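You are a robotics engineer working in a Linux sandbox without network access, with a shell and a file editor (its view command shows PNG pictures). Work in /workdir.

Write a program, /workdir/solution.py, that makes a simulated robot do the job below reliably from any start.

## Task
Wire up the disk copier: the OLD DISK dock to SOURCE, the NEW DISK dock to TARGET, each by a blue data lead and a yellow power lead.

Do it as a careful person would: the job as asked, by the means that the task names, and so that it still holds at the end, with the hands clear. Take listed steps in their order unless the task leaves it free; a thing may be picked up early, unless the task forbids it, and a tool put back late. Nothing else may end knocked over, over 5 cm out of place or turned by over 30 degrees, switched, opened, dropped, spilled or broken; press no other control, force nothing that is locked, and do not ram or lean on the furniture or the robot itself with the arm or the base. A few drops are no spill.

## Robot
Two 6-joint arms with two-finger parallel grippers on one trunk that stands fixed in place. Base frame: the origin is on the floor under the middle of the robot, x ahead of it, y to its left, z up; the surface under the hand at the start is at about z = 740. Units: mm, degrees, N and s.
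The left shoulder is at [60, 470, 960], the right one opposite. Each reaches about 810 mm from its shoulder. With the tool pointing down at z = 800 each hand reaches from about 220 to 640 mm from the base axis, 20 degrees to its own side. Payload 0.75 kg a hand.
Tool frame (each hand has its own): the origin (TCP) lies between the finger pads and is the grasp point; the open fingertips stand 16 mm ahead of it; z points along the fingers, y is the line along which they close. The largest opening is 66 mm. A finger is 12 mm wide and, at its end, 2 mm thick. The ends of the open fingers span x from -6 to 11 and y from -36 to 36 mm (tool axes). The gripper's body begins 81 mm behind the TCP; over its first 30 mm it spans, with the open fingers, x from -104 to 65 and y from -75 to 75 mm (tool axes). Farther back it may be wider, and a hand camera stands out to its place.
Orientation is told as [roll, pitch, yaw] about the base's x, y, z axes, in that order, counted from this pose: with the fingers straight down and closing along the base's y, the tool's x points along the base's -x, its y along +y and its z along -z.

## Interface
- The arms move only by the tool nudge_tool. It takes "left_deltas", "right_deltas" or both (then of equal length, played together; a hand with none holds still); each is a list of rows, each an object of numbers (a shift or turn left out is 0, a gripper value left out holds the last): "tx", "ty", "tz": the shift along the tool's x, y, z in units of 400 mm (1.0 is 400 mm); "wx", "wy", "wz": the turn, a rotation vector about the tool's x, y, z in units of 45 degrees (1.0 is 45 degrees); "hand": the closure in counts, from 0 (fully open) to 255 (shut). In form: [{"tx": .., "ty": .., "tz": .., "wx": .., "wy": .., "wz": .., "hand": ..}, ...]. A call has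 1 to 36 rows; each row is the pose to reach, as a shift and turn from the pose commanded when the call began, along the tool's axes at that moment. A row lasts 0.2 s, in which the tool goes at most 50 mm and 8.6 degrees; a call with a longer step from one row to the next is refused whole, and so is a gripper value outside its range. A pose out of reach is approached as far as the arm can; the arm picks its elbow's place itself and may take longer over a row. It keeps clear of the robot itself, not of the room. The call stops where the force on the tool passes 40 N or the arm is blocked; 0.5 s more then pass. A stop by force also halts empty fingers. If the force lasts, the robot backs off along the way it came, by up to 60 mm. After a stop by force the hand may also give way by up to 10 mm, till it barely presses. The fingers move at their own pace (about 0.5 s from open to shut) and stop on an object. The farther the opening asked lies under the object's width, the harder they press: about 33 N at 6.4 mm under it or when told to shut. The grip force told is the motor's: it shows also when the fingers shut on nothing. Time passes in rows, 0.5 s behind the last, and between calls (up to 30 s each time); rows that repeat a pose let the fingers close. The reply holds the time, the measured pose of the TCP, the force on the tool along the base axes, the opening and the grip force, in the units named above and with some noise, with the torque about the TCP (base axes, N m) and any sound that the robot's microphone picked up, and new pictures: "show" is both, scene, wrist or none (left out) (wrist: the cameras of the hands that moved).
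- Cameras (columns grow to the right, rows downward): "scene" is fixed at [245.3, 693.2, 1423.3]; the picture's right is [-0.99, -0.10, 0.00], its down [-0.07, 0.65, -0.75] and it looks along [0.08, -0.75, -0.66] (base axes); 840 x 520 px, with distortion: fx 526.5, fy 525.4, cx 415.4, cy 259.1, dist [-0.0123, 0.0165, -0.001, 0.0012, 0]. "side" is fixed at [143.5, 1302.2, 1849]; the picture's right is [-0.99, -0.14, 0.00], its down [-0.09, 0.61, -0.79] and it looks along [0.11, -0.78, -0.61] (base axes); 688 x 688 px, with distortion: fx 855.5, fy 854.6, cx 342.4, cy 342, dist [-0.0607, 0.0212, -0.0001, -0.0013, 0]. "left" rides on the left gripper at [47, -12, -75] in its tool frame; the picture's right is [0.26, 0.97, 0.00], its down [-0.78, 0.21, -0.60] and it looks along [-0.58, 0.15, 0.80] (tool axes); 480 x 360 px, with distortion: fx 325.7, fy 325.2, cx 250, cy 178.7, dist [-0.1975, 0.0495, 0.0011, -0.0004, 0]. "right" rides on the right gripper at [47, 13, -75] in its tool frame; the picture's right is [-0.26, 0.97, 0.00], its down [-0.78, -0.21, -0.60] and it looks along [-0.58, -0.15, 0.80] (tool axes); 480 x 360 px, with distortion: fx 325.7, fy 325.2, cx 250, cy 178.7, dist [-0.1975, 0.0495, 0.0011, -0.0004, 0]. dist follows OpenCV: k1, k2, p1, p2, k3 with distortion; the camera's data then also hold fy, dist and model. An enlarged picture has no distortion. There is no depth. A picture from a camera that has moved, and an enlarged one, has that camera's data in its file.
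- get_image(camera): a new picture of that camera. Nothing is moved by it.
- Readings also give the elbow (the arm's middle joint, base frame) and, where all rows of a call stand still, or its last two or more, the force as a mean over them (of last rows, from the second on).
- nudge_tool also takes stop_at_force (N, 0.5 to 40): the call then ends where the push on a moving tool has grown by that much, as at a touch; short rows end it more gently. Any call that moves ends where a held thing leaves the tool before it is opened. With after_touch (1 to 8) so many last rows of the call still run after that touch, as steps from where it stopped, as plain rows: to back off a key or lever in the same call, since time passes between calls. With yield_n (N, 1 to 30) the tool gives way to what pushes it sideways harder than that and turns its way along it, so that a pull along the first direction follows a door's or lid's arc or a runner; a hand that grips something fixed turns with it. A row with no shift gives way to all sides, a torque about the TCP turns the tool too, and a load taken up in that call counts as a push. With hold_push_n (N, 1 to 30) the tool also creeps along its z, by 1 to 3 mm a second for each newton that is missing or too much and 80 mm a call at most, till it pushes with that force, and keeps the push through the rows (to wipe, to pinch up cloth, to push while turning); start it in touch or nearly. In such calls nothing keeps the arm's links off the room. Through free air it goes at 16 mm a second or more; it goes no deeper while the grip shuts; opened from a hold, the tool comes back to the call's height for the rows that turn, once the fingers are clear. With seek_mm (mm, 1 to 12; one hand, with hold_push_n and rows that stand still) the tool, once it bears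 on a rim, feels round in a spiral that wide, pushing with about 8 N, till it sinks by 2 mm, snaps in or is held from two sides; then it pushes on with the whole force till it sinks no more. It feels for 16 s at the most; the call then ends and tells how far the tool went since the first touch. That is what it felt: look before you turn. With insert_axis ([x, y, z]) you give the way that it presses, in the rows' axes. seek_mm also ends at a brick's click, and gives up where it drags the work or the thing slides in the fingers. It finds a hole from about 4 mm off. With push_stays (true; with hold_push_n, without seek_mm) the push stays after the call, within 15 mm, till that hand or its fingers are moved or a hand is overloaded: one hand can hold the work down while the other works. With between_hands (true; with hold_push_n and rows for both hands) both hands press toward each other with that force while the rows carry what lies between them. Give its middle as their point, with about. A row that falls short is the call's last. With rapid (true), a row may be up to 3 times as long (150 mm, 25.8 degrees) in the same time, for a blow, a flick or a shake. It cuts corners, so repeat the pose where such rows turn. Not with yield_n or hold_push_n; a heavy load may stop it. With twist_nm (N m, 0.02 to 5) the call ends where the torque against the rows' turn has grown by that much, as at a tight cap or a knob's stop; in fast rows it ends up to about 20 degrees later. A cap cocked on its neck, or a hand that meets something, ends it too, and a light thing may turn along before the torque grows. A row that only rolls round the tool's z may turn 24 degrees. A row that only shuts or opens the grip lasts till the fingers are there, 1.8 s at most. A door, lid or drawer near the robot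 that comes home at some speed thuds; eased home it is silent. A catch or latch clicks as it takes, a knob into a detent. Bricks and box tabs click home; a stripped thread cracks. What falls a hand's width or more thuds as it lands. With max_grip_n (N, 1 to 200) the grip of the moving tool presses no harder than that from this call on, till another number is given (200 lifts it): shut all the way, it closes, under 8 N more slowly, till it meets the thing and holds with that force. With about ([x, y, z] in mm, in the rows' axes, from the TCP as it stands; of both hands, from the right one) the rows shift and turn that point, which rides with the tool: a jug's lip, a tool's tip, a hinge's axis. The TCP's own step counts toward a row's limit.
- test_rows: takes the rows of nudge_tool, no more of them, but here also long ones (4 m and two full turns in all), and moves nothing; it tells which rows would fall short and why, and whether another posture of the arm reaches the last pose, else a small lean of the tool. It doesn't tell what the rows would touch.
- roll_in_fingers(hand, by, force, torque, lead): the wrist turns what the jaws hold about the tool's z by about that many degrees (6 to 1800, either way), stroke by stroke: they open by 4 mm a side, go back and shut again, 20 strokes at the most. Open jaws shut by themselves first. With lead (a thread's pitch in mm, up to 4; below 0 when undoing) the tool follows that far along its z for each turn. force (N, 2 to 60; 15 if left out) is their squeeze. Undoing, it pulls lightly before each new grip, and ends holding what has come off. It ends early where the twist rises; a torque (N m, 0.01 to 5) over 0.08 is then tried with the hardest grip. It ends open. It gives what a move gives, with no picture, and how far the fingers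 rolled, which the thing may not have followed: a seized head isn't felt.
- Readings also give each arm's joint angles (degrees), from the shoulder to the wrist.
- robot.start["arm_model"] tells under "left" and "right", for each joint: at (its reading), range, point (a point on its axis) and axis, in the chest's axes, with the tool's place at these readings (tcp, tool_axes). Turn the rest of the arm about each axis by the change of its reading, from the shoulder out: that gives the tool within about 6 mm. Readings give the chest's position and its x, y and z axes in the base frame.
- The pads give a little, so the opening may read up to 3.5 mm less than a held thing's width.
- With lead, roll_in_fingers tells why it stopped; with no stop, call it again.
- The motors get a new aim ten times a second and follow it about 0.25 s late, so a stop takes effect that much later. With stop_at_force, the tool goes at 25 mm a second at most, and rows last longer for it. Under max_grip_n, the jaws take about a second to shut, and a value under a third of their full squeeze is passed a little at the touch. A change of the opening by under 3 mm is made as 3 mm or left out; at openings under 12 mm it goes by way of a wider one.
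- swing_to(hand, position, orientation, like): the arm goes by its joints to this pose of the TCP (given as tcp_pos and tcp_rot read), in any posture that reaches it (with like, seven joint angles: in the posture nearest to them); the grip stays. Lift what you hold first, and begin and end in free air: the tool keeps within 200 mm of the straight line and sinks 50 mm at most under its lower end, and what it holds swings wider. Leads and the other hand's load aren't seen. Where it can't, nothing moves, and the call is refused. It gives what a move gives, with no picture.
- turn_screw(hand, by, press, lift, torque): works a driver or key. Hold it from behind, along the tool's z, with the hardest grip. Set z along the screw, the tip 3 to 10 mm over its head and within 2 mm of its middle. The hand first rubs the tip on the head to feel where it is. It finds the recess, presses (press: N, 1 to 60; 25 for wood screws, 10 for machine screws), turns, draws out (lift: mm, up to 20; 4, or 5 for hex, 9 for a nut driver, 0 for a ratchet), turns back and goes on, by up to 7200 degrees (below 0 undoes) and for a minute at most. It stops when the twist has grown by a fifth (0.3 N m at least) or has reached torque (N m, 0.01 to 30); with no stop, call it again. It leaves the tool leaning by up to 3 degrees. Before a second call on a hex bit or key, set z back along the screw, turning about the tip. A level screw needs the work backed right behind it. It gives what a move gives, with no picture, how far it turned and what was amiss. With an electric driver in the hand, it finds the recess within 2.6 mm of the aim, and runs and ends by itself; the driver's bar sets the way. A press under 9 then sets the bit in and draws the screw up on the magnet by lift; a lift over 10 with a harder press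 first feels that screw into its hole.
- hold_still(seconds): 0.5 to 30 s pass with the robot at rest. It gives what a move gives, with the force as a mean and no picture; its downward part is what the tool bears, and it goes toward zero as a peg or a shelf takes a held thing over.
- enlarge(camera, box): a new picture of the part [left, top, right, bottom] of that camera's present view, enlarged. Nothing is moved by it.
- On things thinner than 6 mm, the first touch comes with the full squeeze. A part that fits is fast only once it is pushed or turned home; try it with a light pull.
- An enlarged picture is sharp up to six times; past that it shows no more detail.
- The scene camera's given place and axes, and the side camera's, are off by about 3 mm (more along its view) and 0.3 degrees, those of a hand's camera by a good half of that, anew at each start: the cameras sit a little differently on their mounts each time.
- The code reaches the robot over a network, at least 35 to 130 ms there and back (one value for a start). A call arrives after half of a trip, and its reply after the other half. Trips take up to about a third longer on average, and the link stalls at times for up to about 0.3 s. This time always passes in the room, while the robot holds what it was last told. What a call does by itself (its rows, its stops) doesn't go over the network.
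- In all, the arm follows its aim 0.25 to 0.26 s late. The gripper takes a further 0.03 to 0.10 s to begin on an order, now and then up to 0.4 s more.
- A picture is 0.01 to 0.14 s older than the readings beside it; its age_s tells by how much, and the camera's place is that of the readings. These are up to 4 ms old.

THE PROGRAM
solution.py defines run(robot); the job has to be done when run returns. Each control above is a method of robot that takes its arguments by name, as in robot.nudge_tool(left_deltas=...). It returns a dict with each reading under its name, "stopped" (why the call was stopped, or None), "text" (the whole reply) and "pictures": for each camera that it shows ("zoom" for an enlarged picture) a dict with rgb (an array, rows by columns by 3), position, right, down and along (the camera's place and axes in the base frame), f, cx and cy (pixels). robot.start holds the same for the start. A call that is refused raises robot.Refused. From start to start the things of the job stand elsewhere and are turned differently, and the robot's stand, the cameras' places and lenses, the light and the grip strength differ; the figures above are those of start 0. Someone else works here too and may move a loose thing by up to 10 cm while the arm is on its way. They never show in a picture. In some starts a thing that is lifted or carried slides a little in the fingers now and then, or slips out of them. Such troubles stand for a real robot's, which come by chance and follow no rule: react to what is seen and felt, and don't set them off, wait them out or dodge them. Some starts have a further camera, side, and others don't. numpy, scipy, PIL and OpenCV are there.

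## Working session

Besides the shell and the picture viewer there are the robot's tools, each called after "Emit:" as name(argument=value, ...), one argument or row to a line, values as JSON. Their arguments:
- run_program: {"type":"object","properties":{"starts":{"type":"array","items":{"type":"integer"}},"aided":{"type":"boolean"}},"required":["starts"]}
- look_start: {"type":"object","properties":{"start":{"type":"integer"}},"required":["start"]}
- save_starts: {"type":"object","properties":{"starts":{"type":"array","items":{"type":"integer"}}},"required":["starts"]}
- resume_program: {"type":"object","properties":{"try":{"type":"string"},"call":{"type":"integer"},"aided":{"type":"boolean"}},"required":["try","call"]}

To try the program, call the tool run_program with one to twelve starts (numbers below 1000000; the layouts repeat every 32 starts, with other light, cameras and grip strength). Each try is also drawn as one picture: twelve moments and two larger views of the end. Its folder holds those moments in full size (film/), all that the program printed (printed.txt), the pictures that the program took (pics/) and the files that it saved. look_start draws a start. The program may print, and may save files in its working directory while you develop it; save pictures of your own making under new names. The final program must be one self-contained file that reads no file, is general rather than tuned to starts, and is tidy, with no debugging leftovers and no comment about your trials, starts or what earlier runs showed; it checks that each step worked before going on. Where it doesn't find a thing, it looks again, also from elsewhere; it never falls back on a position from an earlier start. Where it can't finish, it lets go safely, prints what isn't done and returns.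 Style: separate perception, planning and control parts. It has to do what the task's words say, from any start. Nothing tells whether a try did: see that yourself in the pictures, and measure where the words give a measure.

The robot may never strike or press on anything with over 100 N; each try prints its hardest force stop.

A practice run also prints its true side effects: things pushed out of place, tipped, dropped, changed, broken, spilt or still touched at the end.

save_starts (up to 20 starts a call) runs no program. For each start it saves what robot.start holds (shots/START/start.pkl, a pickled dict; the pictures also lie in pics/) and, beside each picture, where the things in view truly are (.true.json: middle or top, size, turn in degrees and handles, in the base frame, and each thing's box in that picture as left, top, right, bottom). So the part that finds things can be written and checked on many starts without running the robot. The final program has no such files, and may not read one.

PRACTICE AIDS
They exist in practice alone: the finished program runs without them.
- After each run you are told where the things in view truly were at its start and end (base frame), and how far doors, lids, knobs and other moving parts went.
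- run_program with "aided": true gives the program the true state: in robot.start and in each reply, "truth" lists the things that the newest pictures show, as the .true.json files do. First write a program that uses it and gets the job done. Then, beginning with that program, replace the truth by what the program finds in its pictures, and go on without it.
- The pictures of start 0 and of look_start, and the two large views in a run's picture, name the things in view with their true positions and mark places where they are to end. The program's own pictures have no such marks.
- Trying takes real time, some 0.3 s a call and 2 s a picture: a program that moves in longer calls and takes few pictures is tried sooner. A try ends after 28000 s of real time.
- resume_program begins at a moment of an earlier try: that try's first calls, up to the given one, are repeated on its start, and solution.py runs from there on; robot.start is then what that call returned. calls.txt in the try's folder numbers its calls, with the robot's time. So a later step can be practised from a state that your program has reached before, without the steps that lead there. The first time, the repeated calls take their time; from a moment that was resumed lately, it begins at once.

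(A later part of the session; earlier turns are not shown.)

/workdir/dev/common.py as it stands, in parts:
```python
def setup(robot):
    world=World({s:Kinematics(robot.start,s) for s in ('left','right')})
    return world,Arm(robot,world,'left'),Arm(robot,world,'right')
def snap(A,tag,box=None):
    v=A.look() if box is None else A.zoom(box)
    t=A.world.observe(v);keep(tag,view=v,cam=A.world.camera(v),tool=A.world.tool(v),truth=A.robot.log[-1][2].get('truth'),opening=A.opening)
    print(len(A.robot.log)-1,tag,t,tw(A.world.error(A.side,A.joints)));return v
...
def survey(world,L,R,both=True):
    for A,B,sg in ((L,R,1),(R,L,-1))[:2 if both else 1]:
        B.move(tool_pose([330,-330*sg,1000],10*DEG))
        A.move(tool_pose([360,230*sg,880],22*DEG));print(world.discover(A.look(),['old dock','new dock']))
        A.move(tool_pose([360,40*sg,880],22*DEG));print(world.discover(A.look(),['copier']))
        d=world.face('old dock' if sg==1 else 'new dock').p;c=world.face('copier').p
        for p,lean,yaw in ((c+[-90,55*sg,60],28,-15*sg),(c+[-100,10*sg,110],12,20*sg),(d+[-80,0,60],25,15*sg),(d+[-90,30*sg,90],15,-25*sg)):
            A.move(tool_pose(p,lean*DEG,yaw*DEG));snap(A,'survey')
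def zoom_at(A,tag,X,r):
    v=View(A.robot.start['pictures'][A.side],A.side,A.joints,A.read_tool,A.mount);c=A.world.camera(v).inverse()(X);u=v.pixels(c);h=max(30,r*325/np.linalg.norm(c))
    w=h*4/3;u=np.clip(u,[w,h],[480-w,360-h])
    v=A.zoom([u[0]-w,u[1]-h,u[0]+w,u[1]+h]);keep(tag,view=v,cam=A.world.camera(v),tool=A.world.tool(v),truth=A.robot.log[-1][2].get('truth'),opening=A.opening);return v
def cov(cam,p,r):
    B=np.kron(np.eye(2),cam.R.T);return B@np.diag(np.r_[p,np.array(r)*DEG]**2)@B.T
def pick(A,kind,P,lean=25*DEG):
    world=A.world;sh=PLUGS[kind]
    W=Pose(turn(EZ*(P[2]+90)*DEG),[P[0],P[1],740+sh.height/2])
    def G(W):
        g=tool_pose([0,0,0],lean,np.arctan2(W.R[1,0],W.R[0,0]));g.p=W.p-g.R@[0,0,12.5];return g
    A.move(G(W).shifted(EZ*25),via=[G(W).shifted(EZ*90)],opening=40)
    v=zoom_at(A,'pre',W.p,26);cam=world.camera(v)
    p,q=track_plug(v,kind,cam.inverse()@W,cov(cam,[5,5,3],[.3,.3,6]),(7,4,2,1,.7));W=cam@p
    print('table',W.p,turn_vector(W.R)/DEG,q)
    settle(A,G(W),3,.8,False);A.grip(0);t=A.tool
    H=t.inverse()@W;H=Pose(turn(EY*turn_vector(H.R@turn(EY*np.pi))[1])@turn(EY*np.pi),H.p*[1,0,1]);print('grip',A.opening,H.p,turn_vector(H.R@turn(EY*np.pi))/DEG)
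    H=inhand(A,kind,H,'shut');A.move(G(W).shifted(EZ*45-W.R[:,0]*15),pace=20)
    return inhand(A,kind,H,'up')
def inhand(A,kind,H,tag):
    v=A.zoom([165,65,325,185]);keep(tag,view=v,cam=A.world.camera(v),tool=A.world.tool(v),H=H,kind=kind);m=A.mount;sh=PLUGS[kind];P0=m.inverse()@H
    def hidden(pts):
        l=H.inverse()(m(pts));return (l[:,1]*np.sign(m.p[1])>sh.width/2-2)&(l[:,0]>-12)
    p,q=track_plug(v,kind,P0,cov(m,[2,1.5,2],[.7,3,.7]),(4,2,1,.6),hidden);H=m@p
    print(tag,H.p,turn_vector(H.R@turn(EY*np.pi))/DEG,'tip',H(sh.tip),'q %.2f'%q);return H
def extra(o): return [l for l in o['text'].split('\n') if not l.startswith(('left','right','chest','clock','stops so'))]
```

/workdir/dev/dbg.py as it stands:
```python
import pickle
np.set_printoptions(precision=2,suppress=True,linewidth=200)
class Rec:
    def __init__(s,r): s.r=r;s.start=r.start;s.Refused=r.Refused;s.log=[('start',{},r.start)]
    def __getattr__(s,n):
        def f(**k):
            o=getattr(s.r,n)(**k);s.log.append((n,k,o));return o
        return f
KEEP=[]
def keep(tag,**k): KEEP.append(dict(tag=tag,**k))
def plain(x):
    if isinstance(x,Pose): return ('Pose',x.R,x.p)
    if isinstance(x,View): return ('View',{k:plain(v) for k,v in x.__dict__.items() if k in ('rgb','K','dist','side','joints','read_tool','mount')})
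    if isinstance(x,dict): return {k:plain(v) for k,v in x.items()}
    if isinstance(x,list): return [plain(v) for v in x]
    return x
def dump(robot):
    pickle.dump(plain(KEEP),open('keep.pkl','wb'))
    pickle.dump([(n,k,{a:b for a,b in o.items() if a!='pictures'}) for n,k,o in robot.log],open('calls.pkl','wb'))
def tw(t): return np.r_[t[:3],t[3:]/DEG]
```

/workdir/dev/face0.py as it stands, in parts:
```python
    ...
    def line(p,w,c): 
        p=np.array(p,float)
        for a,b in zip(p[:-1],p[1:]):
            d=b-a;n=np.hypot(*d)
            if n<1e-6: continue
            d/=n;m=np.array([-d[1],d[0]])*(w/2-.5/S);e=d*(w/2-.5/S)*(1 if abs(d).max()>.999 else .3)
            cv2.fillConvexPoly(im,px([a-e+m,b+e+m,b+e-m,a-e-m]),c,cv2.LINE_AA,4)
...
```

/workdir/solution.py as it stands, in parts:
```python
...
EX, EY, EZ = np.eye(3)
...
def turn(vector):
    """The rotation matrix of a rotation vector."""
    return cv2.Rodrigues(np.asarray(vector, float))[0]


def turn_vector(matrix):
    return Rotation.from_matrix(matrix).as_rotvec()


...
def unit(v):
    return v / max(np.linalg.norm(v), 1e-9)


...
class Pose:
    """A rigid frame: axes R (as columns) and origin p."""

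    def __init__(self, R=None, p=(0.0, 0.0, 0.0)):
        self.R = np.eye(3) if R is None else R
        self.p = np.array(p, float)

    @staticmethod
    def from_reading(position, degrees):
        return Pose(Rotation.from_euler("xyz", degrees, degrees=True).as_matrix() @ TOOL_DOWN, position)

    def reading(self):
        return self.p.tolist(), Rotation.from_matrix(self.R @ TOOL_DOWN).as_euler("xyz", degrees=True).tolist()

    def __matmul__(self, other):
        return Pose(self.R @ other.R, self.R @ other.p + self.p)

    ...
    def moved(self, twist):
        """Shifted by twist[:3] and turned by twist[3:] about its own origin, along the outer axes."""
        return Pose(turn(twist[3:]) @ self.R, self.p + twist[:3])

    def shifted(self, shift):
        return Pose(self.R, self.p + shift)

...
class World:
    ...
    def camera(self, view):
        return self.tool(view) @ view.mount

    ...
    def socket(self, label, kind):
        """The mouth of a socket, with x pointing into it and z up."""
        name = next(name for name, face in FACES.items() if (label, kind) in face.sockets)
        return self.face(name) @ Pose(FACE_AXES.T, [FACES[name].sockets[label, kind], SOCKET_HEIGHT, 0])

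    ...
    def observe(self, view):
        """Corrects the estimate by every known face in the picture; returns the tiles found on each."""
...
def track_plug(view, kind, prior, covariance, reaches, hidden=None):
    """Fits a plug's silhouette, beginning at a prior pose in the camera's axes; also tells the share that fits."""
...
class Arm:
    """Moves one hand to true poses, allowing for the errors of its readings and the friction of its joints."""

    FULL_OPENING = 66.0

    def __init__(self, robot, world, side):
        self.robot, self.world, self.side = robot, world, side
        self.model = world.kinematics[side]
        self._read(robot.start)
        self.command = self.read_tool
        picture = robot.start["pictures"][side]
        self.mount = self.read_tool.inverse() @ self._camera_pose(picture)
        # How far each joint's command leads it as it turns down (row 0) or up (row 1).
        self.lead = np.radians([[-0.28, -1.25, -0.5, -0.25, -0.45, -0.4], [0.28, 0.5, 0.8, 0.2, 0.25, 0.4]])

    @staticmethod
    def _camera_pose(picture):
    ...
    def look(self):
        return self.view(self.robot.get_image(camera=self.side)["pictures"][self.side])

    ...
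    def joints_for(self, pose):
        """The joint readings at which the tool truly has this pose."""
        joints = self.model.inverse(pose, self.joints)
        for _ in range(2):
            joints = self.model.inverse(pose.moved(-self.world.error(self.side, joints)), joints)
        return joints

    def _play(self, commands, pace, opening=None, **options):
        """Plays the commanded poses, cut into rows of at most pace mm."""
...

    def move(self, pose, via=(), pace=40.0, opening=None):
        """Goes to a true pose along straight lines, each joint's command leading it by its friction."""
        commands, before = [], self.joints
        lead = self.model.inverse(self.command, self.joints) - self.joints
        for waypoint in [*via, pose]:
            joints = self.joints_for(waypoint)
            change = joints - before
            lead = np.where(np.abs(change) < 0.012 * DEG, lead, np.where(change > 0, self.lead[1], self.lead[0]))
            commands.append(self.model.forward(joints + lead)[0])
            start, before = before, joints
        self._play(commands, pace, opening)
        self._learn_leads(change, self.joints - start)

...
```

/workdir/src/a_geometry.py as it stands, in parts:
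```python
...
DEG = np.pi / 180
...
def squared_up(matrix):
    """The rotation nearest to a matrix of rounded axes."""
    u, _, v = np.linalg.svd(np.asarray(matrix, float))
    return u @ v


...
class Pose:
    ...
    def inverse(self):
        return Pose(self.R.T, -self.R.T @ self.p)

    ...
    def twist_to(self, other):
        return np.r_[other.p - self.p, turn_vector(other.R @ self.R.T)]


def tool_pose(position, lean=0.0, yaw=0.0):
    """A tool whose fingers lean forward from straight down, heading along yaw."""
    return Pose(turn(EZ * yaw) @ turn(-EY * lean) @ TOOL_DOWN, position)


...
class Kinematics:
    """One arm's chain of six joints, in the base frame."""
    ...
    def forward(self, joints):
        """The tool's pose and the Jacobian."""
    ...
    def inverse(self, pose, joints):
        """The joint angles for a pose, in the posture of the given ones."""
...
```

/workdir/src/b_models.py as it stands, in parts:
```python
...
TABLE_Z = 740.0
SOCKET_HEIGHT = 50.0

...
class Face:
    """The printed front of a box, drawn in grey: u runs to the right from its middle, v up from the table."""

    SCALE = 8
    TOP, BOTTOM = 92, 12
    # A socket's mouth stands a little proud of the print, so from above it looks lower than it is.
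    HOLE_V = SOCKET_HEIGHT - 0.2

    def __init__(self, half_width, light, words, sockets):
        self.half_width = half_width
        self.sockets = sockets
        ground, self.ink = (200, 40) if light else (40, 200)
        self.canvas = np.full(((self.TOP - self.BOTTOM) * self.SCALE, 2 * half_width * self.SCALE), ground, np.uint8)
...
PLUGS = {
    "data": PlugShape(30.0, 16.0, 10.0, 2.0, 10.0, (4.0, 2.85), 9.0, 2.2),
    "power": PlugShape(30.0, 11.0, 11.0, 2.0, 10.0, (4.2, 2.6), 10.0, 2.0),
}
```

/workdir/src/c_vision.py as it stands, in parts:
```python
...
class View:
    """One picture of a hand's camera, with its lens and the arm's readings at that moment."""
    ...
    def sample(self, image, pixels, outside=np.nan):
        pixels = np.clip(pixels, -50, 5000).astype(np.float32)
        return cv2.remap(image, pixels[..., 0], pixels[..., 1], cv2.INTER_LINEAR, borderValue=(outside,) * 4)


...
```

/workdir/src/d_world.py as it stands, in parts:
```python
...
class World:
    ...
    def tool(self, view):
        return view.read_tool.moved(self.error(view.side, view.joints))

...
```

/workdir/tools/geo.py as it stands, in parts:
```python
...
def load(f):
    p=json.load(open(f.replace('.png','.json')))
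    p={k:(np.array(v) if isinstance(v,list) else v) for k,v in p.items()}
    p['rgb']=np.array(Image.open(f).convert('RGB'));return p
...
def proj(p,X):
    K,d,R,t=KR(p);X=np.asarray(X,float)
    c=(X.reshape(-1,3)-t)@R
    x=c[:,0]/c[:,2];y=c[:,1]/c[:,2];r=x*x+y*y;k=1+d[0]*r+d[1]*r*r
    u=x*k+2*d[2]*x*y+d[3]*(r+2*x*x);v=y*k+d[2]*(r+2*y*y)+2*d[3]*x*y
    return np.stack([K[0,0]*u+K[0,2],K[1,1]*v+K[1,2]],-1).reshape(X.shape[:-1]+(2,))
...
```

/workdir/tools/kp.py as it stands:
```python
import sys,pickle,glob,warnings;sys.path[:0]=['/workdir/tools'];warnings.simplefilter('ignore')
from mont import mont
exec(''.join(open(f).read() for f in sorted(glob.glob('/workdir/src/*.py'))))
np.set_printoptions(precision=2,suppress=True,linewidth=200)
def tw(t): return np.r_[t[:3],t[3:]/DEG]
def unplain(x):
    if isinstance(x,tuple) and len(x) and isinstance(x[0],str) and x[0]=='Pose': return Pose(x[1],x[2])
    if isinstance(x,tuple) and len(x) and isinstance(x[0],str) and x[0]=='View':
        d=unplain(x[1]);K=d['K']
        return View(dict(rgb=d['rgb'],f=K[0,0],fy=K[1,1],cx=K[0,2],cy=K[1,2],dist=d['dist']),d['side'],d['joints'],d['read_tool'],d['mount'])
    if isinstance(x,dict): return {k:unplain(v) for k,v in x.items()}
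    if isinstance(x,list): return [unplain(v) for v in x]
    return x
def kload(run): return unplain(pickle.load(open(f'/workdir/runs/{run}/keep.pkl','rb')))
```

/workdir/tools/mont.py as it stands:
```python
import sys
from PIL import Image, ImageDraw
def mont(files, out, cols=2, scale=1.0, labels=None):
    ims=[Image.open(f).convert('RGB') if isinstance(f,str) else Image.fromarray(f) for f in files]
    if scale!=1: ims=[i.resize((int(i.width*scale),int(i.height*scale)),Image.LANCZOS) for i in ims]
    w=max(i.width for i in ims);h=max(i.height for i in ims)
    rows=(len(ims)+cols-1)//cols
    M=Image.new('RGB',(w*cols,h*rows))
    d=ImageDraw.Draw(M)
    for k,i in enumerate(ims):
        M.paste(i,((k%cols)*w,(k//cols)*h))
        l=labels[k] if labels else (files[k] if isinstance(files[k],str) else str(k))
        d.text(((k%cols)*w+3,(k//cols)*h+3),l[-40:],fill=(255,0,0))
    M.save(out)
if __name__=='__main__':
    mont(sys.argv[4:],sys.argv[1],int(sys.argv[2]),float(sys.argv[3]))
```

```bash
cd /workdir
python3 - <<'E'
import sys,json;sys.path[:0]=['tools']
from kp import *
st=pickle.load(open('shots/0/start.pkl','rb'));M=Kinematics(st,'left')
print(M.points,M.axes,M.limits/DEG,M.tool.p,M.zero/DEG,sep='\n')
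def ok(T):
    q=M.inverse(T,M.zero);e=M.forward(q)[0].twist_to(T)
    return q if np.linalg.norm(e[:3])<.5 and (q>M.limits[:,0]).all() and (q<M.limits[:,1]).all() else None
for lean in (15,20,25,30,35):
  for fx in (464,512):
    s=''
    for y in range(-120,441,40):
        T=tool_pose([0,0,0],lean*DEG);T.p=np.array([fx-11,y,792.7])-T.R@[0,0,14.5];q=ok(T)
        s+='   --  ' if q is None else ' %3d/%2d'%(q[2]/DEG,q[4]/DEG)
    print(lean,fx,s)
print('      ',''.join('%7d'%y for y in range(-120,441,40)))
for s in range(0,32):
    st=pickle.load(open(f'shots/{s}/start.pkl','rb'));print(s,np.round(st['arm_model']['left']['point'][0]),np.round(st['chest position']),np.round(st['pictures']['scene']['position']),'side' in st['pictures'],end=' | ' if s%2==0 else '\n')
E
```

```text
[[  60.   469.9  912.1]
 [  60.   469.9  960.1]
 [ 155.5  345.5 1222.7]
 [ 277.3  186.9 1223.7]
 [ 338.2  107.6 1224.1]
 [ 336.7  109.4 1119.4]]
[[ 0.    0.   -1.  ]
 [ 0.79  0.61  0.  ]
 [ 0.79  0.61  0.  ]
 [-0.61  0.79 -0.  ]
 [ 0.79  0.61 -0.  ]
 [ 0.01 -0.02  1.  ]]
[[-175.  175.]
 [-104.   70.]
 [   2.  178.]
 [-175.  175.]
 [-105.  126.]
 [-175.  175.]]
[ 335.5  111.1 1024.4]
[52.48 19.62 70.11  0.03 91.57 52.22]
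15 464    --     --     --    44/68  61/59  73/53  83/48  92/43  99/39 105/35 111/32 115/30 118/27 121/26 122/25
15 512    --     --     --     --    45/66  60/58  72/53  81/48  88/43  95/40 100/37 104/34 107/32 110/31 111/30
20 464    --     --    22/77  51/62  66/55  78/48  87/43  96/38 103/34 109/30 115/27 119/23 123/21 125/18 126/17
20 512    --     --     --    30/71  52/60  66/53  77/47  85/42  93/38  99/34 104/30 108/27 112/25 114/23 115/22
25 464    --     --    34/69  56/58  70/51  81/45  91/39  99/34 107/30 113/26 118/22 123/18 126/14 129/11 130/ 9
25 512    --     --     --    40/64  58/54  71/48  81/42  89/37  97/32 103/28 108/24 113/21 116/18 118/15 120/14
30 464    --     --    41/63  60/54  74/47  85/42  94/37 102/32 110/27 116/23 122/19 126/15 130/11 132/ 7 134/ 3
30 512    --     --     --    46/58  63/50  75/44  85/38  93/33 100/29 107/24 112/20 116/16 120/12 122/ 9 123/ 6
35 464    --     --    46/60  64/52  77/45  88/40  97/35 105/31 113/27 119/23 125/19 129/16 133/12 136/10 137/ 8
35 512    --     --     --    52/54  67/47  78/41  88/35  96/31 104/26 110/22 115/18 120/14 123/10 126/ 7 127/ 3
          -120    -80    -40      0     40     80    120    160    200    240    280    320    360    400    440
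0 [ 60. 470. -48.] [ -0.  -0. 960.] [ 245.  693. 1423.] True | 1 [ 60. 470. -48.] [ -0.   0. 960.] [ 203. -718. 1412.] True
2 [ 60. 470. -48.] [  0.   0. 960.] [  21.  866. 1235.] True | 3 [ 60. 470. -48.] [ -0.   0. 960.] [ 251. -696. 1445.] True
4 [ 60. 470. -48.] [ -0.  -0. 960.] [  96. -768. 1119.] True | 5 [ 60. 470. -48.] [  0.  -0. 960.] [  94. -773. 1111.] True
6 [ 60. 470. -48.] [  0.   0. 960.] [-179. -492. 1402.] True | 7 [ 60. 470. -48.] [ -0.  -0. 960.] [ 244. -692. 1278.] True
8 [ 60. 470. -48.] [ -0.   0. 960.] [  100. -1268.  1882.] True | 9 [ 60. 470. -48.] [ -0.   0. 960.] [ 189.  771. 1168.] True
10 [ 60. 470. -48.] [ -0.   0. 960.] [ 458. 1252. 1918.] True | 11 [ 60. 470. -48.] [ -0.  -0. 960.] [ 247. -708. 1431.] True
12 [ 60. 470. -48.] [  0.   0. 960.] [ 195.  662. 1409.] True | 13 [ 60. 470. -48.] [  0.   0. 960.] [ 496.  433. 2037.] True
14 [ 60. 470. -48.] [  0.  -0. 960.] [ 283. -807. 1099.] True | 15 [ 60. 470. -48.] [ -0.   0. 960.] [ 236. -672. 1507.] True
16 [ 60. 470. -48.] [ -0.  -0. 960.] [ 320. -671. 1392.] True | 17 [ 60. 470. -48.] [ -0.   0. 960.] [ 214.  677. 1381.] True
18 [ 60. 470. -48.] [ -0.   0. 960.] [ 287. -785. 1186.] True | 19 [ 60. 470. -48.] [ -0.   0. 960.] [ 225.  678. 1401.] True
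20 [ 60. 470. -48.] [ -0.  -0. 960.] [ 500. 1117. 2054.] True | 21 [ 60. 470. -48.] [ -0.  -0. 960.] [ 294. -790. 1164.] True
22 [ 60. 470. -48.] [  0.  -0. 960.] [ 285. -737. 1345.] True | 23 [ 60. 470. -48.] [  0.   0. 960.] [ 241. -712. 1452.] True
24 [ 60. 470. -48.] [ -0.   0. 960.] [ 339. -623. 1472.] True | 25 [ 60. 470. -48.] [ -0.   0. 960.] [ 273.  679. 1474.] True
26 [ 60. 470. -48.] [  0.  -0. 960.] [ 332.  643. 1463.] True | 27 [ 60. 470. -48.] [  0.   0. 960.] [ 518. -703. 1434.] True
28 [ 60. 470. -48.] [  0.   0. 960.] [ 114. -769. 1104.] True | 29 [ 60. 470. -48.] [  0.   0. 960.] [  41.  815. 1128.] True
30 [ 60. 470. -48.] [ -0.  -0. 960.] [  97.  770. 1096.] True | 31 [ 60. 470. -48.] [  0.  -0. 960.] [ 525. -442. 1637.] True
```

```bash
cd /workdir
python3 - <<'E'
import sys,json;sys.path[:0]=['tools']
from kp import *
ims=[]
for side in ('left','right'):
    A=[pickle.load(open(f'shots/{s}/start.pkl','rb'))['pictures'][side] for s in range(32)]
    print(side,np.array([[a['f'],a['cx'],a['cy'],a['dist'][0]] for a in A]).std(0),np.array([[a['f'],a['cx'],a['cy'],a['dist'][0]] for a in A]).mean(0))
    m=np.mean([a['rgb'] for a in A],0);im=np.clip(m*1.6,0,255).astype(np.uint8)
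    for x in range(0,480,40): cv2.line(im,(x,0),(x,6),(255,0,0));cv2.line(im,(x,354),(x,360),(255,0,0))
    ims.append(im)
K=kload('008_start0');print([k['tag'] for k in K]);ims+=[k['view'].rgb for k in K if k['tag']=='top'][:1]
mont(ims,'view/a.png',3,1)
E
```

```text
left [0. 0. 0. 0.] [325.7 250.  178.7  -0.2]
right [0. 0. 0. 0.] [325.7 250.  178.7  -0.2]
['survey', 'survey', 'survey', 'survey', 'power', 'power', 'power', 'power', 'power', 'power', 'data', 'data', 'data', 'data', 'data', 'data', 'top', 'top', 'top', 'top']
```

View /workdir/view/a.png

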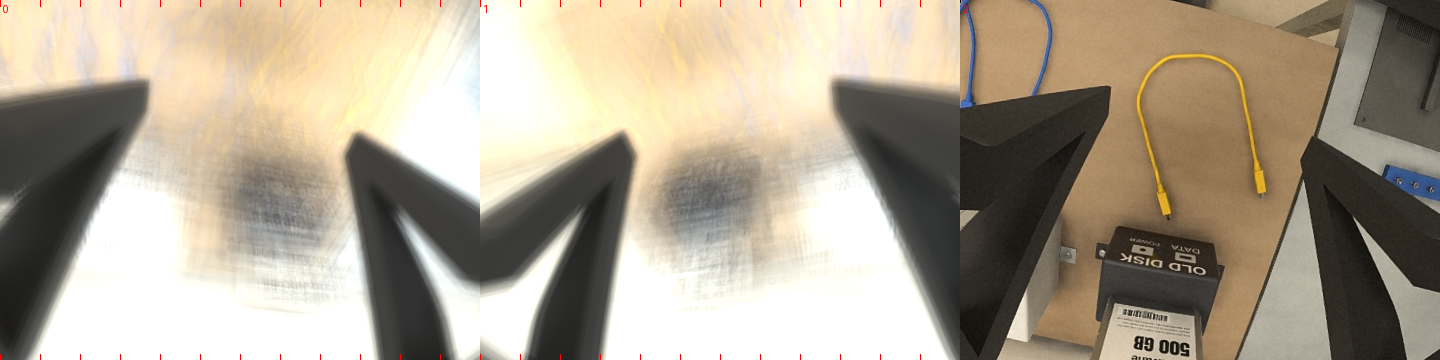

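```bash
cd /workdir; python3 - <<'E'
import re
s=open('src/b_models.py').read()
s=s.replace('SOCKET_HEIGHT = 50.0','SOCKET_HEIGHT = 52.7')
s=re.sub(r'("[A-Z ]+": \()(\d+\.\d), (\d+\.\d),',lambda m:'%s%.1f, %.1f,'%(m[1],float(m[2])+2.7,float(m[3])+2.7),s)
s=s.replace('TOP, BOTTOM = 92, 12','TOP, BOTTOM = 95, 15')
for a,b in (('20.3','23.0'),('22.3','25.0'),('84.8','87.5'),('86.8','89.5')): s=s.replace(', %s)'%a,', %s)'%b)
open('src/b_models.py','w').write(s)
s=open('src/g_control.py').read()
i=s.index('        # How far each joint');j=s.index('    @staticmethod')
s=s[:i]+'\n'+s[j:]
s=s.replace('''    FULL_OPENING = 66.0
''','''    FULL_OPENING = 66.0
    # How far each joint trails its command when it turns, how far it sags, and its stiffness (N mm per radian).
    FRICTION = np.radians([0.28, 0.85, 0.65, 0.22, 0.35, 0.4])
    SAG = np.radians([0, -0.35, 0.15, 0, -0.1, 0])
    STIFFNESS = np.array([1250, 4600, 4000, 1100, 2200, 500]) / DEG
''')
i=s.index('    def move(self')
s=s[:i]+'''    def _command(self, pose, before, force=None):
        """The command that brings the tool from the joint angles before to a true pose, pushing there with a force."""
        joints = self.joints_for(pose)
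        lead = self.SAG + self.FRICTION * np.tanh((joints - before) / (0.1 * DEG))
        if force is not None:
            lead = lead + self.model.forward(joints)[1][:3].T @ force / self.STIFFNESS
        return self.model.forward(joints + lead)[0]

    def move(self, *poses, pace=40.0, opening=None):
        """Goes through true poses along straight lines."""
        befores = [self.joints] + [self.joints_for(pose) for pose in poses]
        self._play([self._command(pose, before) for pose, before in zip(poses, befores)], pace, opening)

    def approach(self, pose, run_up, opening=None):
        """Comes to a pose from run_up before it, always in the same way, so that it always errs alike."""
        start = pose.shifted(run_up)
        first, last = self._command(start, self.joints_for(pose)), self._command(pose, self.joints_for(start))
        steps = [first.moved(first.twist_to(last) * share) for share in (0.25, 0.5, 0.75, 1, 1)]
        self._play([first] * 3 + steps, 30.0, opening)

    def push(self, pose, force):
        """Holds the tool at a pose and presses on along the force's own line."""
        self._play([self._command(pose, self.joints_for(pose.shifted(-10 * unit(force))), force)] * 2, 15.0)

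    def rest(self):
        """Stops pressing on anything."""
        self._play([self.model.forward(self.joints + self.SAG)[0]] * 2, 30.0)

    def grip(self, opening, **options):
        self._play([self.command] * 2, 40.0, opening, **options)

    def heard(self, sound):
        return any(line.startswith("heard") and sound in line for line in self.reply["text"].splitlines())


'''
open('src/g_control.py','w').write(s)
s=open('dev/common.py').read()
i=s.index('def pick(');j=s.index('def inhand(')
s=s[:i]+'''def land(A,T,run_up,tol,trim=None,n=5,opening=None):
    trim=np.zeros(6) if trim is None else trim
    for k in range(n):
        A.approach(T.moved(trim),run_up,opening);e=T.twist_to(A.tool);trim=trim-e*(1 if k==0 else .7)
        if np.linalg.norm(e[:3])<tol: break
    print('  land',k,tw(e),'trim',tw(trim));return trim
def pick(A,kind,P,lean=25*DEG):
    world=A.world;sh=PLUGS[kind]
    W=Pose(turn(EZ*(P[2]+90)*DEG),[P[0],P[1],740+sh.height/2])
    def G(W):
        g=tool_pose([0,0,0],lean,np.arctan2(W.R[1,0],W.R[0,0]));g.p=W.p-g.R@[3,0,14.8];return g
    A.move(G(W).shifted(EZ*90),G(W).shifted(EZ*30),opening=36)
    v=zoom_at(A,'pre',W.p,26);cam=world.camera(v)
    p,q=track_plug(v,kind,cam.inverse()@W,cov(cam,[5,5,3],[.3,.3,6]),(7,4,2,1,.7));W=cam@p
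    print('table',W.p,turn_vector(W.R)/DEG,q)
    trim=land(A,G(W).shifted(EZ*13),EZ*16,1.5,n=2);A.approach(G(W).moved(trim),EZ*16);A.grip(0);t=A.tool
    H=t.inverse()@W;H=Pose(turn(EY*turn_vector(H.R@turn(EY*np.pi))[1])@turn(EY*np.pi),H.p*[1,0,1]);print('grip',A.opening,(t.inverse()@W).p,turn_vector(H.R@turn(EY*np.pi))/DEG)
    A.move(G(W).shifted(EZ*47-W.R[:,0]*15),pace=20)
    return inhand(A,kind,H,'up')
def plug_in(A,kind,lab,H,aim=(0,0),release=True):
    world=A.world;sh=PLUGS[kind];TIP=H@Pose(p=sh.tip);S=world.socket(lab,kind)
    A.move(S.shifted(-EX*30)@TIP.inverse(),pace=25);world.observe(A.look())
    S=world.socket(lab,kind);trim=land(A,S.shifted(-EX*6)@TIP.inverse(),-EX*16,.8)
    snap(A,'s6');H=inhand(A,kind,H,'s6h');TIP=H@Pose(p=sh.tip);S=world.socket(lab,kind)
    for k in range(5):
        T=S.shifted(np.r_[3.5,aim])@TIP.inverse()
        A.approach(T.moved(trim),-EX*16);e0=S.twist_to(A.tool@TIP);A.push(T.moved(trim),EX*3);e=S.twist_to(A.tool@TIP);print('  peck',tw(e0)[:3],tw(e),A.force)
        if e[0]>2.2: break
        trim[1:3]-=.7*(e0[1:3]-aim)
    else: return H
    for F in (8,13,18,22,26,30,33):
        A.push(S.shifted(np.r_[e[0],aim]).moved(np.zeros(6)).__matmul__(TIP.inverse()).moved(trim),EX*F);e=S.twist_to(A.tool@TIP);print('  push',F,tw(e),A.force,extra(A.reply))
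        if A.heard('snap') or A.reply['stopped']: break
    A.rest();print('  rest',tw(S.twist_to(A.tool@TIP)),A.force,extra(A.reply))
    if release:
        A.grip(sh.width+14);t=A.tool;A.move(t.shifted(EZ*25-EX*8),t.shifted(EZ*60-EX*30),pace=20);print(extra(A.reply))
    return H
def panorama(A,tag):
    sg=1 if A.side=='left' else -1
    for a in (0,-30,30,):
        T=Pose(turn(EX*(a-5*sg)*DEG)@tool_pose([0,0,0],-18*DEG).R);T.p=np.array([280,110*sg,1110])-T.R@A.mount.p
        A.move(T,opening=66);v=A.look();keep(tag,view=v,cam=A.world.camera(v),truth=A.robot.log[-1][2].get('truth'),state=A.world.state.copy())
'''+s[j:]
s=s.replace("B.move(tool_pose([330,-330*sg,1000],10*DEG))","B.move(tool_pose([300,-400*sg,1020],0))")
open('dev/common.py','w').write(s)
E
grep -n "23.0\|29.1" src/b_models.py
cat > dev/e9.py <<'E'
def main(robot):
    world,L,R=setup(robot);survey(world,L,R,False);panorama(L,'pan0')
    for kind,P,lab,lean in (('power',[466,224,-64],'SOURCE',25),('data',[433,28,-108],'OLD DISK',20)):
        H=pick(L,kind,P,lean*DEG);plug_in(L,kind,lab,H)
    L.move(tool_pose([330,200,1000]));panorama(L,'pan1')
    P=np.array([330,280,950.]);c=robot.start['pictures']['scene'];d=unit(np.array(c['position'])-P);z=np.array([.6,.6,-.5]);z=unit(z-d*(z@d))
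    for Rm in (np.c_[np.cross(d,z),d,z],np.c_[-d,np.cross(d,z),z]):
        L.move(Pose(Rm,P));L.move(Pose(Rm,P));X=L.tool([0,0,-45])-c['position'];u=np.array([X@c['right'],X@c['down']])/(X@c['along'])*c['f']+[c['cx'],c['cy']]
        o=robot.enlarge(camera='scene',box=[int(u[0]-100),int(u[1]-100),int(u[0]+100),int(u[1]+100)]);keep('finger',pic=o['pictures']['zoom'],tool=L.tool)
E
cat src/*.py dev/dbg.py dev/common.py dev/e9.py > solution.py
```

```text
37:    "DATA": (29.1, 37.7, 1.4, [-16.2, -9.1, -7.1, 1.0, 1.6, 8.1, 8.9, 17.0]),
73:            frame = np.array([(4.5, 23.0), (103.3, 23.0), (105.3, 25.0), (105.3, 87.5), (103.3, 89.5),
74:                              (4.5, 89.5), (2.5, 87.5), (2.5, 25.0), (4.5, 23.0)])
```

Emit:
run_program(
  starts=[0],
  aided=true,
)

```text
start 0: the program ran to its end; ended at 108 s after 83 calls; force stops 0; side effects: none; picture: runs/011_start0/film.png
truly, at the start (base frame, mm): blue data lead middle [314.0, -1.0, 744.0]; blue data plug middle [433.0, 28.0, 745.0], turned -108.0 degrees; blue data plug middle [395.0, -88.0, 745.0], turned -103.0 degrees; blue data lead middle [310.0, -107.0, 743.0]; blue data plug middle [405.0, -36.0, 745.0], turned -92.0 degrees; blue data plug middle [422.0, -165.0, 745.0], turned -87.0 degrees; yellow power lead middle [345.0, 232.0, 743.0]; yellow power plug middle [414.0, 332.0, 745.0], turned -64.0 degrees; yellow power plug middle [466.0, 224.0, 745.0], turned -64.0 degrees; yellow power lead middle [248.0, -289.0, 742.0]; yellow power plug middle [331.0, -200.0, 745.0], turned -73.0 degrees; yellow power plug middle [366.0, -315.0, 745.0], turned -73.0 degrees
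truly, at the end (base frame, mm): blue data lead middle [394.0, 125.0, 767.0]; blue data plug middle [494.0, 260.0, 793.0], turned -90.0 degrees; blue data plug middle [395.0, -66.0, 748.0], turned -166.0 degrees; blue data lead middle [310.0, -107.0, 743.0]; blue data plug middle [405.0, -34.0, 745.0], turned -93.0 degrees; blue data plug middle [422.0, -165.0, 745.0], turned -87.0 degrees; yellow power lead middle [377.0, 168.0, 755.0]; yellow power plug middle [417.0, 328.0, 745.0], turned -35.0 degrees; yellow power plug middle [494.0, 71.0, 792.0], turned -93.0 degrees; yellow power lead middle [248.0, -289.0, 742.0]; yellow power plug middle [331.0, -200.0, 745.0], turned -73.0 degrees; yellow power plug middle [366.0, -315.0, 745.0], turned -73.0 degrees; cover screw middle [370.0, 515.0, 752.0], turned -90.0 degrees; cover screw middle [370.0, 545.0, 752.0], turned -90.0 degrees; vented base cover middle [210.0, 525.0, 747.0], turned -90.0 degrees; blue screw stand middle [370.0, 560.0, 745.0], turned -90.0 degrees
old dock
copier
7 survey {'copier': 244} [ 1.05  1.56  1.06  1.53 -1.22 -2.68]
9 survey {'copier': 166} [ 0.82  1.6   1.51  1.25 -1.26 -2.28]
11 survey {'old dock': 152} [-0.98 -1.17  1.27  1.56 -0.51 -2.84]
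13 survey {'old dock': 206} [-1.47  2.5   1.05  1.38 -0.83 -2.84]
table [466.69 228.51 745.46] [ 0.11 -0.04 25.92] 0.9051724137931034
  land 1 [-1.93 -0.54 -0.72 -0.11  0.38 -0.07] trim [ 2.64  3.16  2.24  0.58 -0.21  0.27]
grip 9.8 [ 4.78  1.98 16.9 ] [ 0.   25.02  0.  ]
up [ 4.97  0.79 16.46] [-0.02 24.8   0.54] tip [-17.73   0.56  26.95] q 0.95
  land 4 [ 0.89  0.32 -0.36  0.16  0.18 -0.17] trim [-0.04 -0.45  1.5  -0.3  -0.54  0.1 ]
35 s6 {'copier': 72} [-0.75  1.14  1.41  1.66 -1.14 -2.32]
s6h [ 4.99  0.75 16.43] [-0.03 24.81  0.47] tip [-17.7    0.56  26.91] q 0.98
  peck [1.96 0.33 1.12] [ 3.13  0.19  0.96 -0.15 -0.01  0.08] [-7.1  5.3  2.1]
  push 8 [ 4.24  0.49  0.9  -0.33 -0.12  0.19] [-10.2   1.7  -0.5] []
  push 13 [ 5.81  0.42  0.64 -0.43 -0.03  0.26] [-16.    1.3   0.6] []
  push 18 [ 6.91  0.48  0.64 -0.43 -0.03  0.36] [-20.7   3.1   0.4] []
  push 22 [ 9.2   0.3   0.23 -0.42 -0.03  0.37] [-22.9   1.9  -0.2] []
  push 26 [10.29  0.39  0.48 -0.24  0.08  0.16] [-3.1  1.1  3.7] ['heard: snap', 'stopped in row 3 (left hand): the arm was blocked; the commanded pose is now the measured one']
  rest [10.19  0.39  0.58 -0.24  0.08  0.16] [-0.5  1.4 -1.6] []
[]
table [437.12  31.36 744.55] [  0.05  -0.09 -17.2 ] 0.8076923076923077
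  land 0 [-0.1  -1.28  0.54 -0.33 -0.69 -0.09] trim [ 0.1   1.28 -0.54  0.33  0.69  0.09]
grip 14.7 [ 2.75 -0.25 14.6 ] [ 0.   19.65  0.  ]
up [ 3.3   0.74 13.76] [ 0.04 19.55 -0.28] tip [-19.31   0.85  21.79] q 0.97
  land 1 [ 0.04 -0.63 -0.2   0.29 -0.12  0.03] trim [ 0.58  1.81 -0.11  0.55 -0.05 -0.2 ]
58 s6 {'old dock': 55} [-1.57  0.69  1.4   1.65 -0.67 -2.72]
s6h [ 3.33  0.75 13.68] [ 0.04 19.56 -0.24] tip [-19.29   0.85  21.72] q 0.93
  peck [ 2.18 -0.14  0.66] [ 2.36 -0.18  0.62 -0.04  0.24 -0.3 ] [-9.9  2.3  2.8]
  push 8 [ 3.19  0.06  0.66  0.06  0.14 -0.46] [-10.4   1.7  -0.1] []
  push 13 [ 5.32  0.16  0.63  0.06 -0.06 -0.47] [-12.9   0.4   0.5] []
  push 18 [ 5.81  0.17  0.52 -0.13 -0.06 -0.33] [-21.2   0.1   1.1] []
  push 22 [ 6.09  0.32  0.48 -0.03  0.04 -0.29] [-28.8   2.4   0.6] []
  push 26 [ 7.28  0.73  0.66 -0.22  0.04 -0.46] [-22.4  -0.6  -1. ] []
  push 30 [ 9.71  0.68  0.26 -0.49 -0.27 -0.36] [-25.   -2.8  -5. ] ['heard: snap']
  rest [ 9.5   0.72  0.46 -0.58 -0.28 -0.2 ] [ 0.3 -0.9  3.9] []
[]
```

```bash
cd /workdir
python3 - <<'E'
import sys,json;sys.path[:0]=['tools']
from kp import *
K=kload('011_start0')
ims=[k['view'].rgb for k in K if k['tag']=='pan1']
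for k in K:
    if k['tag']=='finger':
        p=k['pic'];C=Pose(squared_up(np.transpose([p[a] for a in ('right','down','along')])),p['position']);T=k['tool'];n=len(ims)-3
        a,z=np.meshgrid(np.arange(-110,110,.4),np.arange(-130,40,.4))
        X=np.dstack([a,0*a,z]) if n==0 else np.dstack([0*a,a,z])
        c=(C.inverse()@T)(X);u=(c[...,:2]/c[...,2:]*p['f']+[p['cx'],p['cy']]).astype(np.float32)
        im=cv2.remap(p['rgb'],u[...,0],u[...,1],cv2.INTER_LINEAR);im=(255*(im/255.)**.6).astype(np.uint8)
        for g in range(-100,101,20):
            for zz in range(-120,40,20): cv2.circle(im,(int((g+110)/.4),int((zz+130)/.4)),2 if g and zz else 3,(255,0,0) if g and zz else (0,255,0),-1)
        ims.append(im)
mont(ims,'view/a.png',3,1)
E
```

```text
(no output)
```

View /workdir/view/a.png

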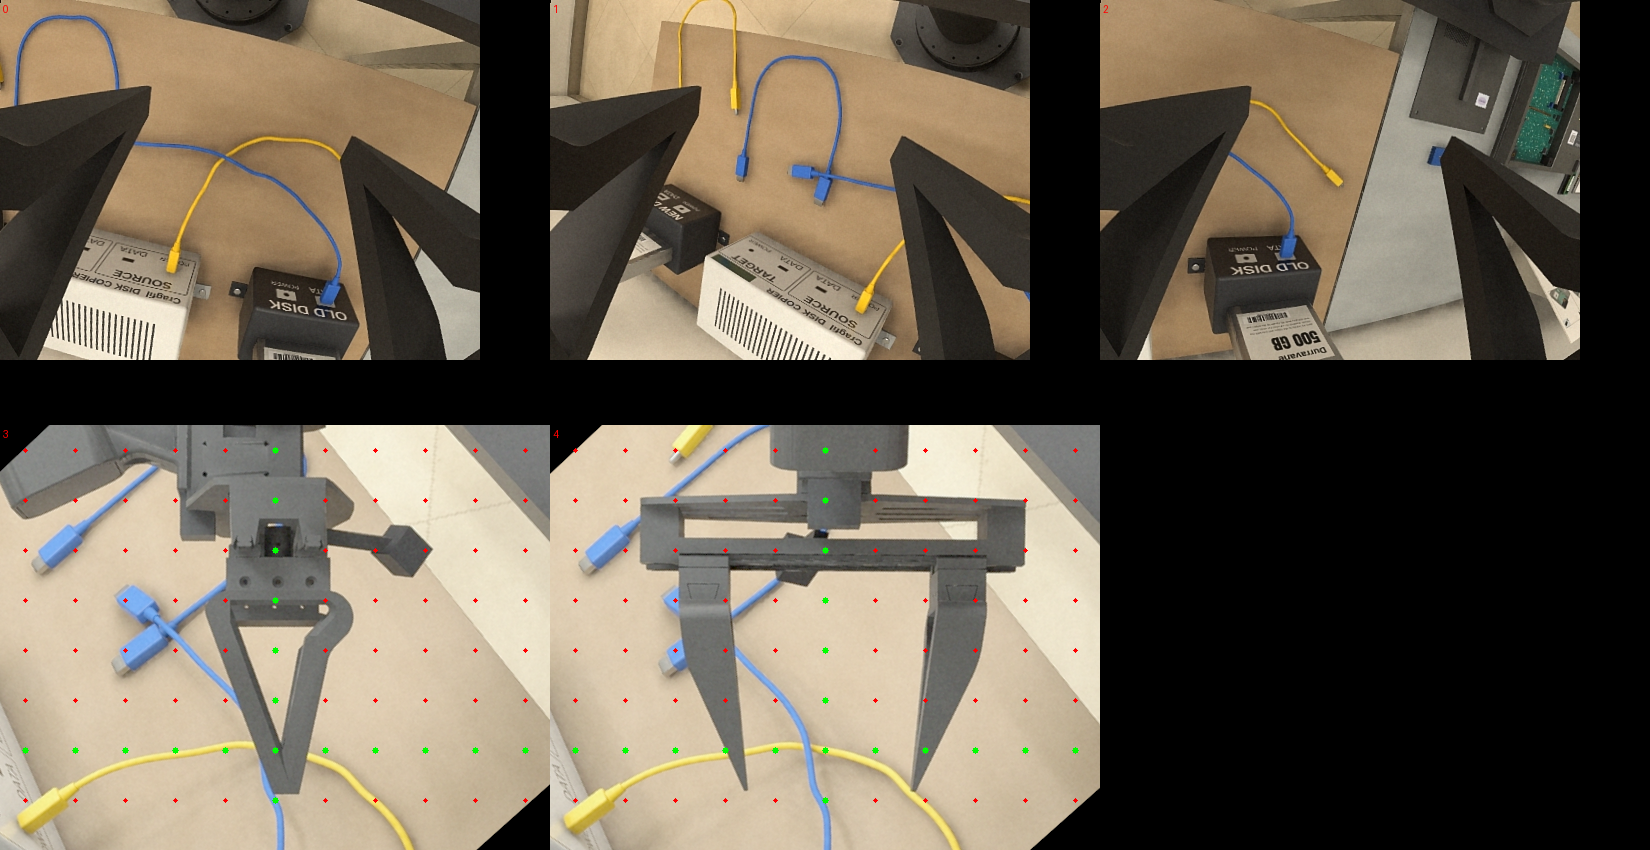

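```bash
cd /workdir
python3 - <<'E'
s=open('src/b_models.py').read()
s=s.rstrip('\n')+'''

FULL_OPENING = 66.0
# A finger's cross-sections from its tip back: z, the x of its two edges, and its two faces' distance from the pad.
FINGER_SECTIONS = [(16, -6, 8, 0, 2), (-40, -23, 21, 4, 28), (-57, -29, 29, 6, 29)]


def finger_corners(opening, sign):
    """The corners of one finger, in the tool's axes."""
    return np.array([(x, sign * (opening / 2 + y), z) for z, *edges in FINGER_SECTIONS
                     for x in edges[:2] for y in edges[2:]], float)


'''
open('src/b_models.py','w').write(s)
E
cat > src/f_table.py <<'E'
# ======================================================================================
# Perception: the leads on the table
# ======================================================================================

def clear_of_fingers(view, rays):
    """How far lines of sight (at depth 1) pass by the open fingers."""
    clearance = np.full(rays.shape[:-1], np.inf, np.float32)
    for sign in (-1, 1):
        corners = view.mount.inverse()(finger_corners(FULL_OPENING, sign))
        hull = cv2.convexHull((corners[:, :2] / corners[:, 2:]).astype(np.float32))[:, 0]
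        normals = np.array([unit(side[::-1] * [1, -1]) for side in np.roll(hull, -1, axis=0) - hull])
        clearance = np.minimum(clearance, (rays @ normals.T - (hull * normals).sum(axis=1)).max(axis=-1))
    return clearance


class TableMap:
    """The table seen from one point and drawn from above, one pixel a mm: rows run along x, columns along y."""

    CORNER = np.array([140.0, -520.0])
    SHAPE = (430, 1040)
    LEVEL = TABLE_Z + 4

    def __init__(self, views, cameras):
        self.eye = np.mean([camera.p for camera in cameras], axis=0)
        grid = np.dstack([*np.indices(self.SHAPE), np.zeros(self.SHAPE)]) + [*self.CORNER, self.LEVEL]
        colours, weights = 0, 0
        for view, camera in zip(views, cameras):
            points = camera.inverse()(grid)
            pixels = view.pixels(points)
            rays = points[..., :2] / np.maximum(points[..., 2:], 1e-3)
            border = np.minimum(pixels, [view.width - 1, view.height - 1] - pixels).min(axis=2) / view.K[0, 0]
            room = np.minimum(clear_of_fingers(view, rays) - 0.025, border)
            weight = (np.clip(room, 0, 0.3) * (np.abs(rays).max(axis=2) < 1.2)) ** 4
            colours = colours + view.sample(view.rgb.astype(np.float32), pixels, 0.0) * weight[..., None]
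            weights = weights + weight
        self.seen = weights > 1e-10
        self.rgb = (colours / np.maximum(weights, 1e-10)[..., None]).astype(np.float32)

    def cell(self, points):
        """Where points in space show in the map."""
        points = np.asarray(points, float)
        share = (self.eye[2] - self.LEVEL) / (self.eye[2] - points[..., 2:])
        return self.eye[:2] + (points[..., :2] - self.eye[:2]) * share - self.CORNER


E
python3 - <<'E'
import sys,json;sys.path[:0]=['tools']
from kp import *
K=kload('011_start0');ims=[]
for tag in ('pan0','pan1'):
    S=[k for k in K if k['tag']==tag];M=TableMap([k['view'] for k in S],[k['cam'] for k in S]);ims.append(M.rgb.astype(np.uint8)[::-1,::-1].copy())
mont(ims,'view/a.png',1,1)
E
```

```text
(no output)
```

View /workdir/view/a.png

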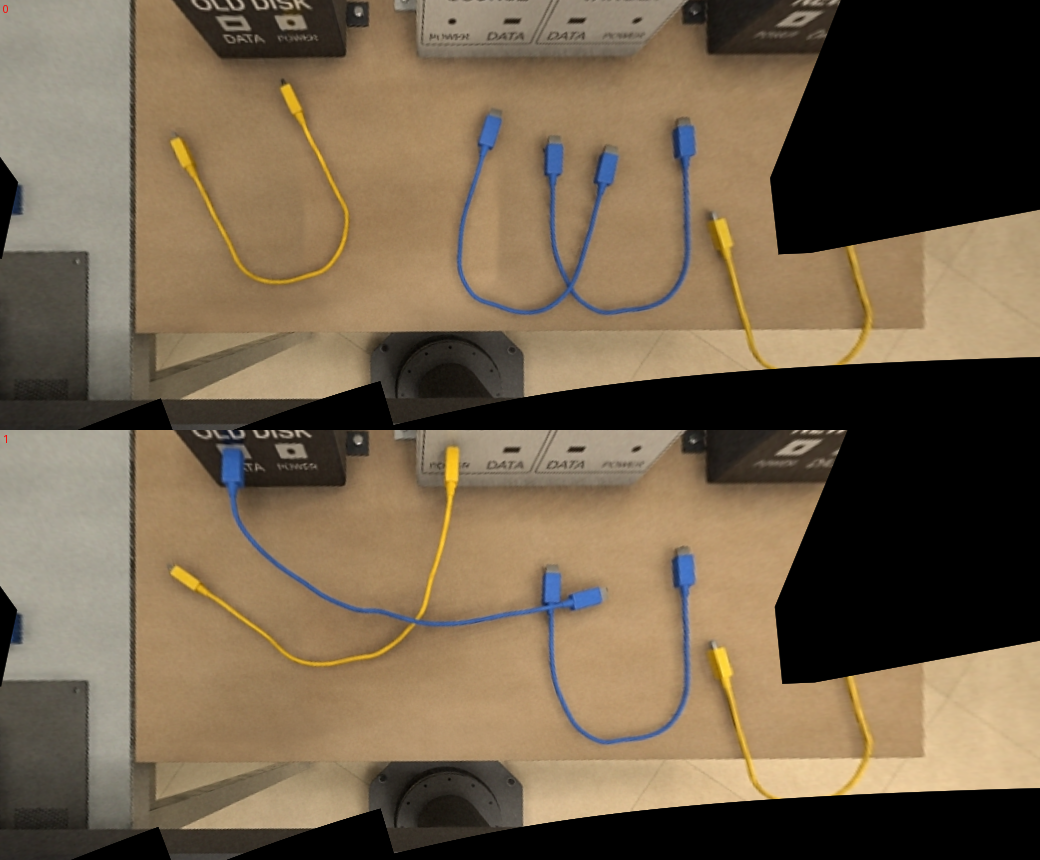

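```bash
cd /workdir; python3 - <<'E'
import sys,json;sys.path[:0]=['tools']
from kp import *
K=kload('011_start0');S=[k for k in K if k['tag']=='pan1'];st=S[0]['state'][-9:];print(st)
def box(im,proj,x0,x1,y0,y1,z0,z1,col):
    P=np.array(list(itertools.product((x0,x1),(y0,y1),(z0,z1))),float)
    for i in range(8):
        for b in (1,2,4):
            if not i&b:
                u=proj(np.linspace(P[i],P[i|b],12));cv2.polylines(im,[np.round(u*16).astype(np.int32)],False,col,1,cv2.LINE_AA,4)
def draw(im,proj):
    x,y=st[0:2];box(im,proj,x,x+120,y-112,y+112,740,740+112,(255,0,0))
    for x,y in (st[3:5],st[6:8]):
        box(im,proj,x,x+90,y-63,y+63,740,740+90,(255,0,0));box(im,proj,x+35,x+55,y-50,y+50,830,740+160,(0,255,0))
ims=[]
for k in S[1:]:
    v=k['view'];im=cv2.resize(v.rgb,None,fx=2,fy=2,interpolation=cv2.INTER_CUBIC);draw(im,lambda P:v.pixels(k['cam'].inverse()(P))*2+.5);ims.append(im[360:,200:760].copy())
p=pickle.load(open('shots/0/start.pkl','rb'))['pictures']['scene'];C=Pose(squared_up(np.transpose([p[a] for a in ('right','down','along')])),p['position'])
v=View(p,0,0,0,0);im=cv2.resize(v.rgb,None,fx=2,fy=2,interpolation=cv2.INTER_CUBIC);draw(im,lambda P:v.pixels(C.inverse()(P))*2+.5);ims.append(im[360:880,300:760].copy())
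mont(ims,'view/a.png',3,1)
E
```

```text
[512.09  -6.1    0.   510.85 238.76   0.     0.     0.     0.  ]
```

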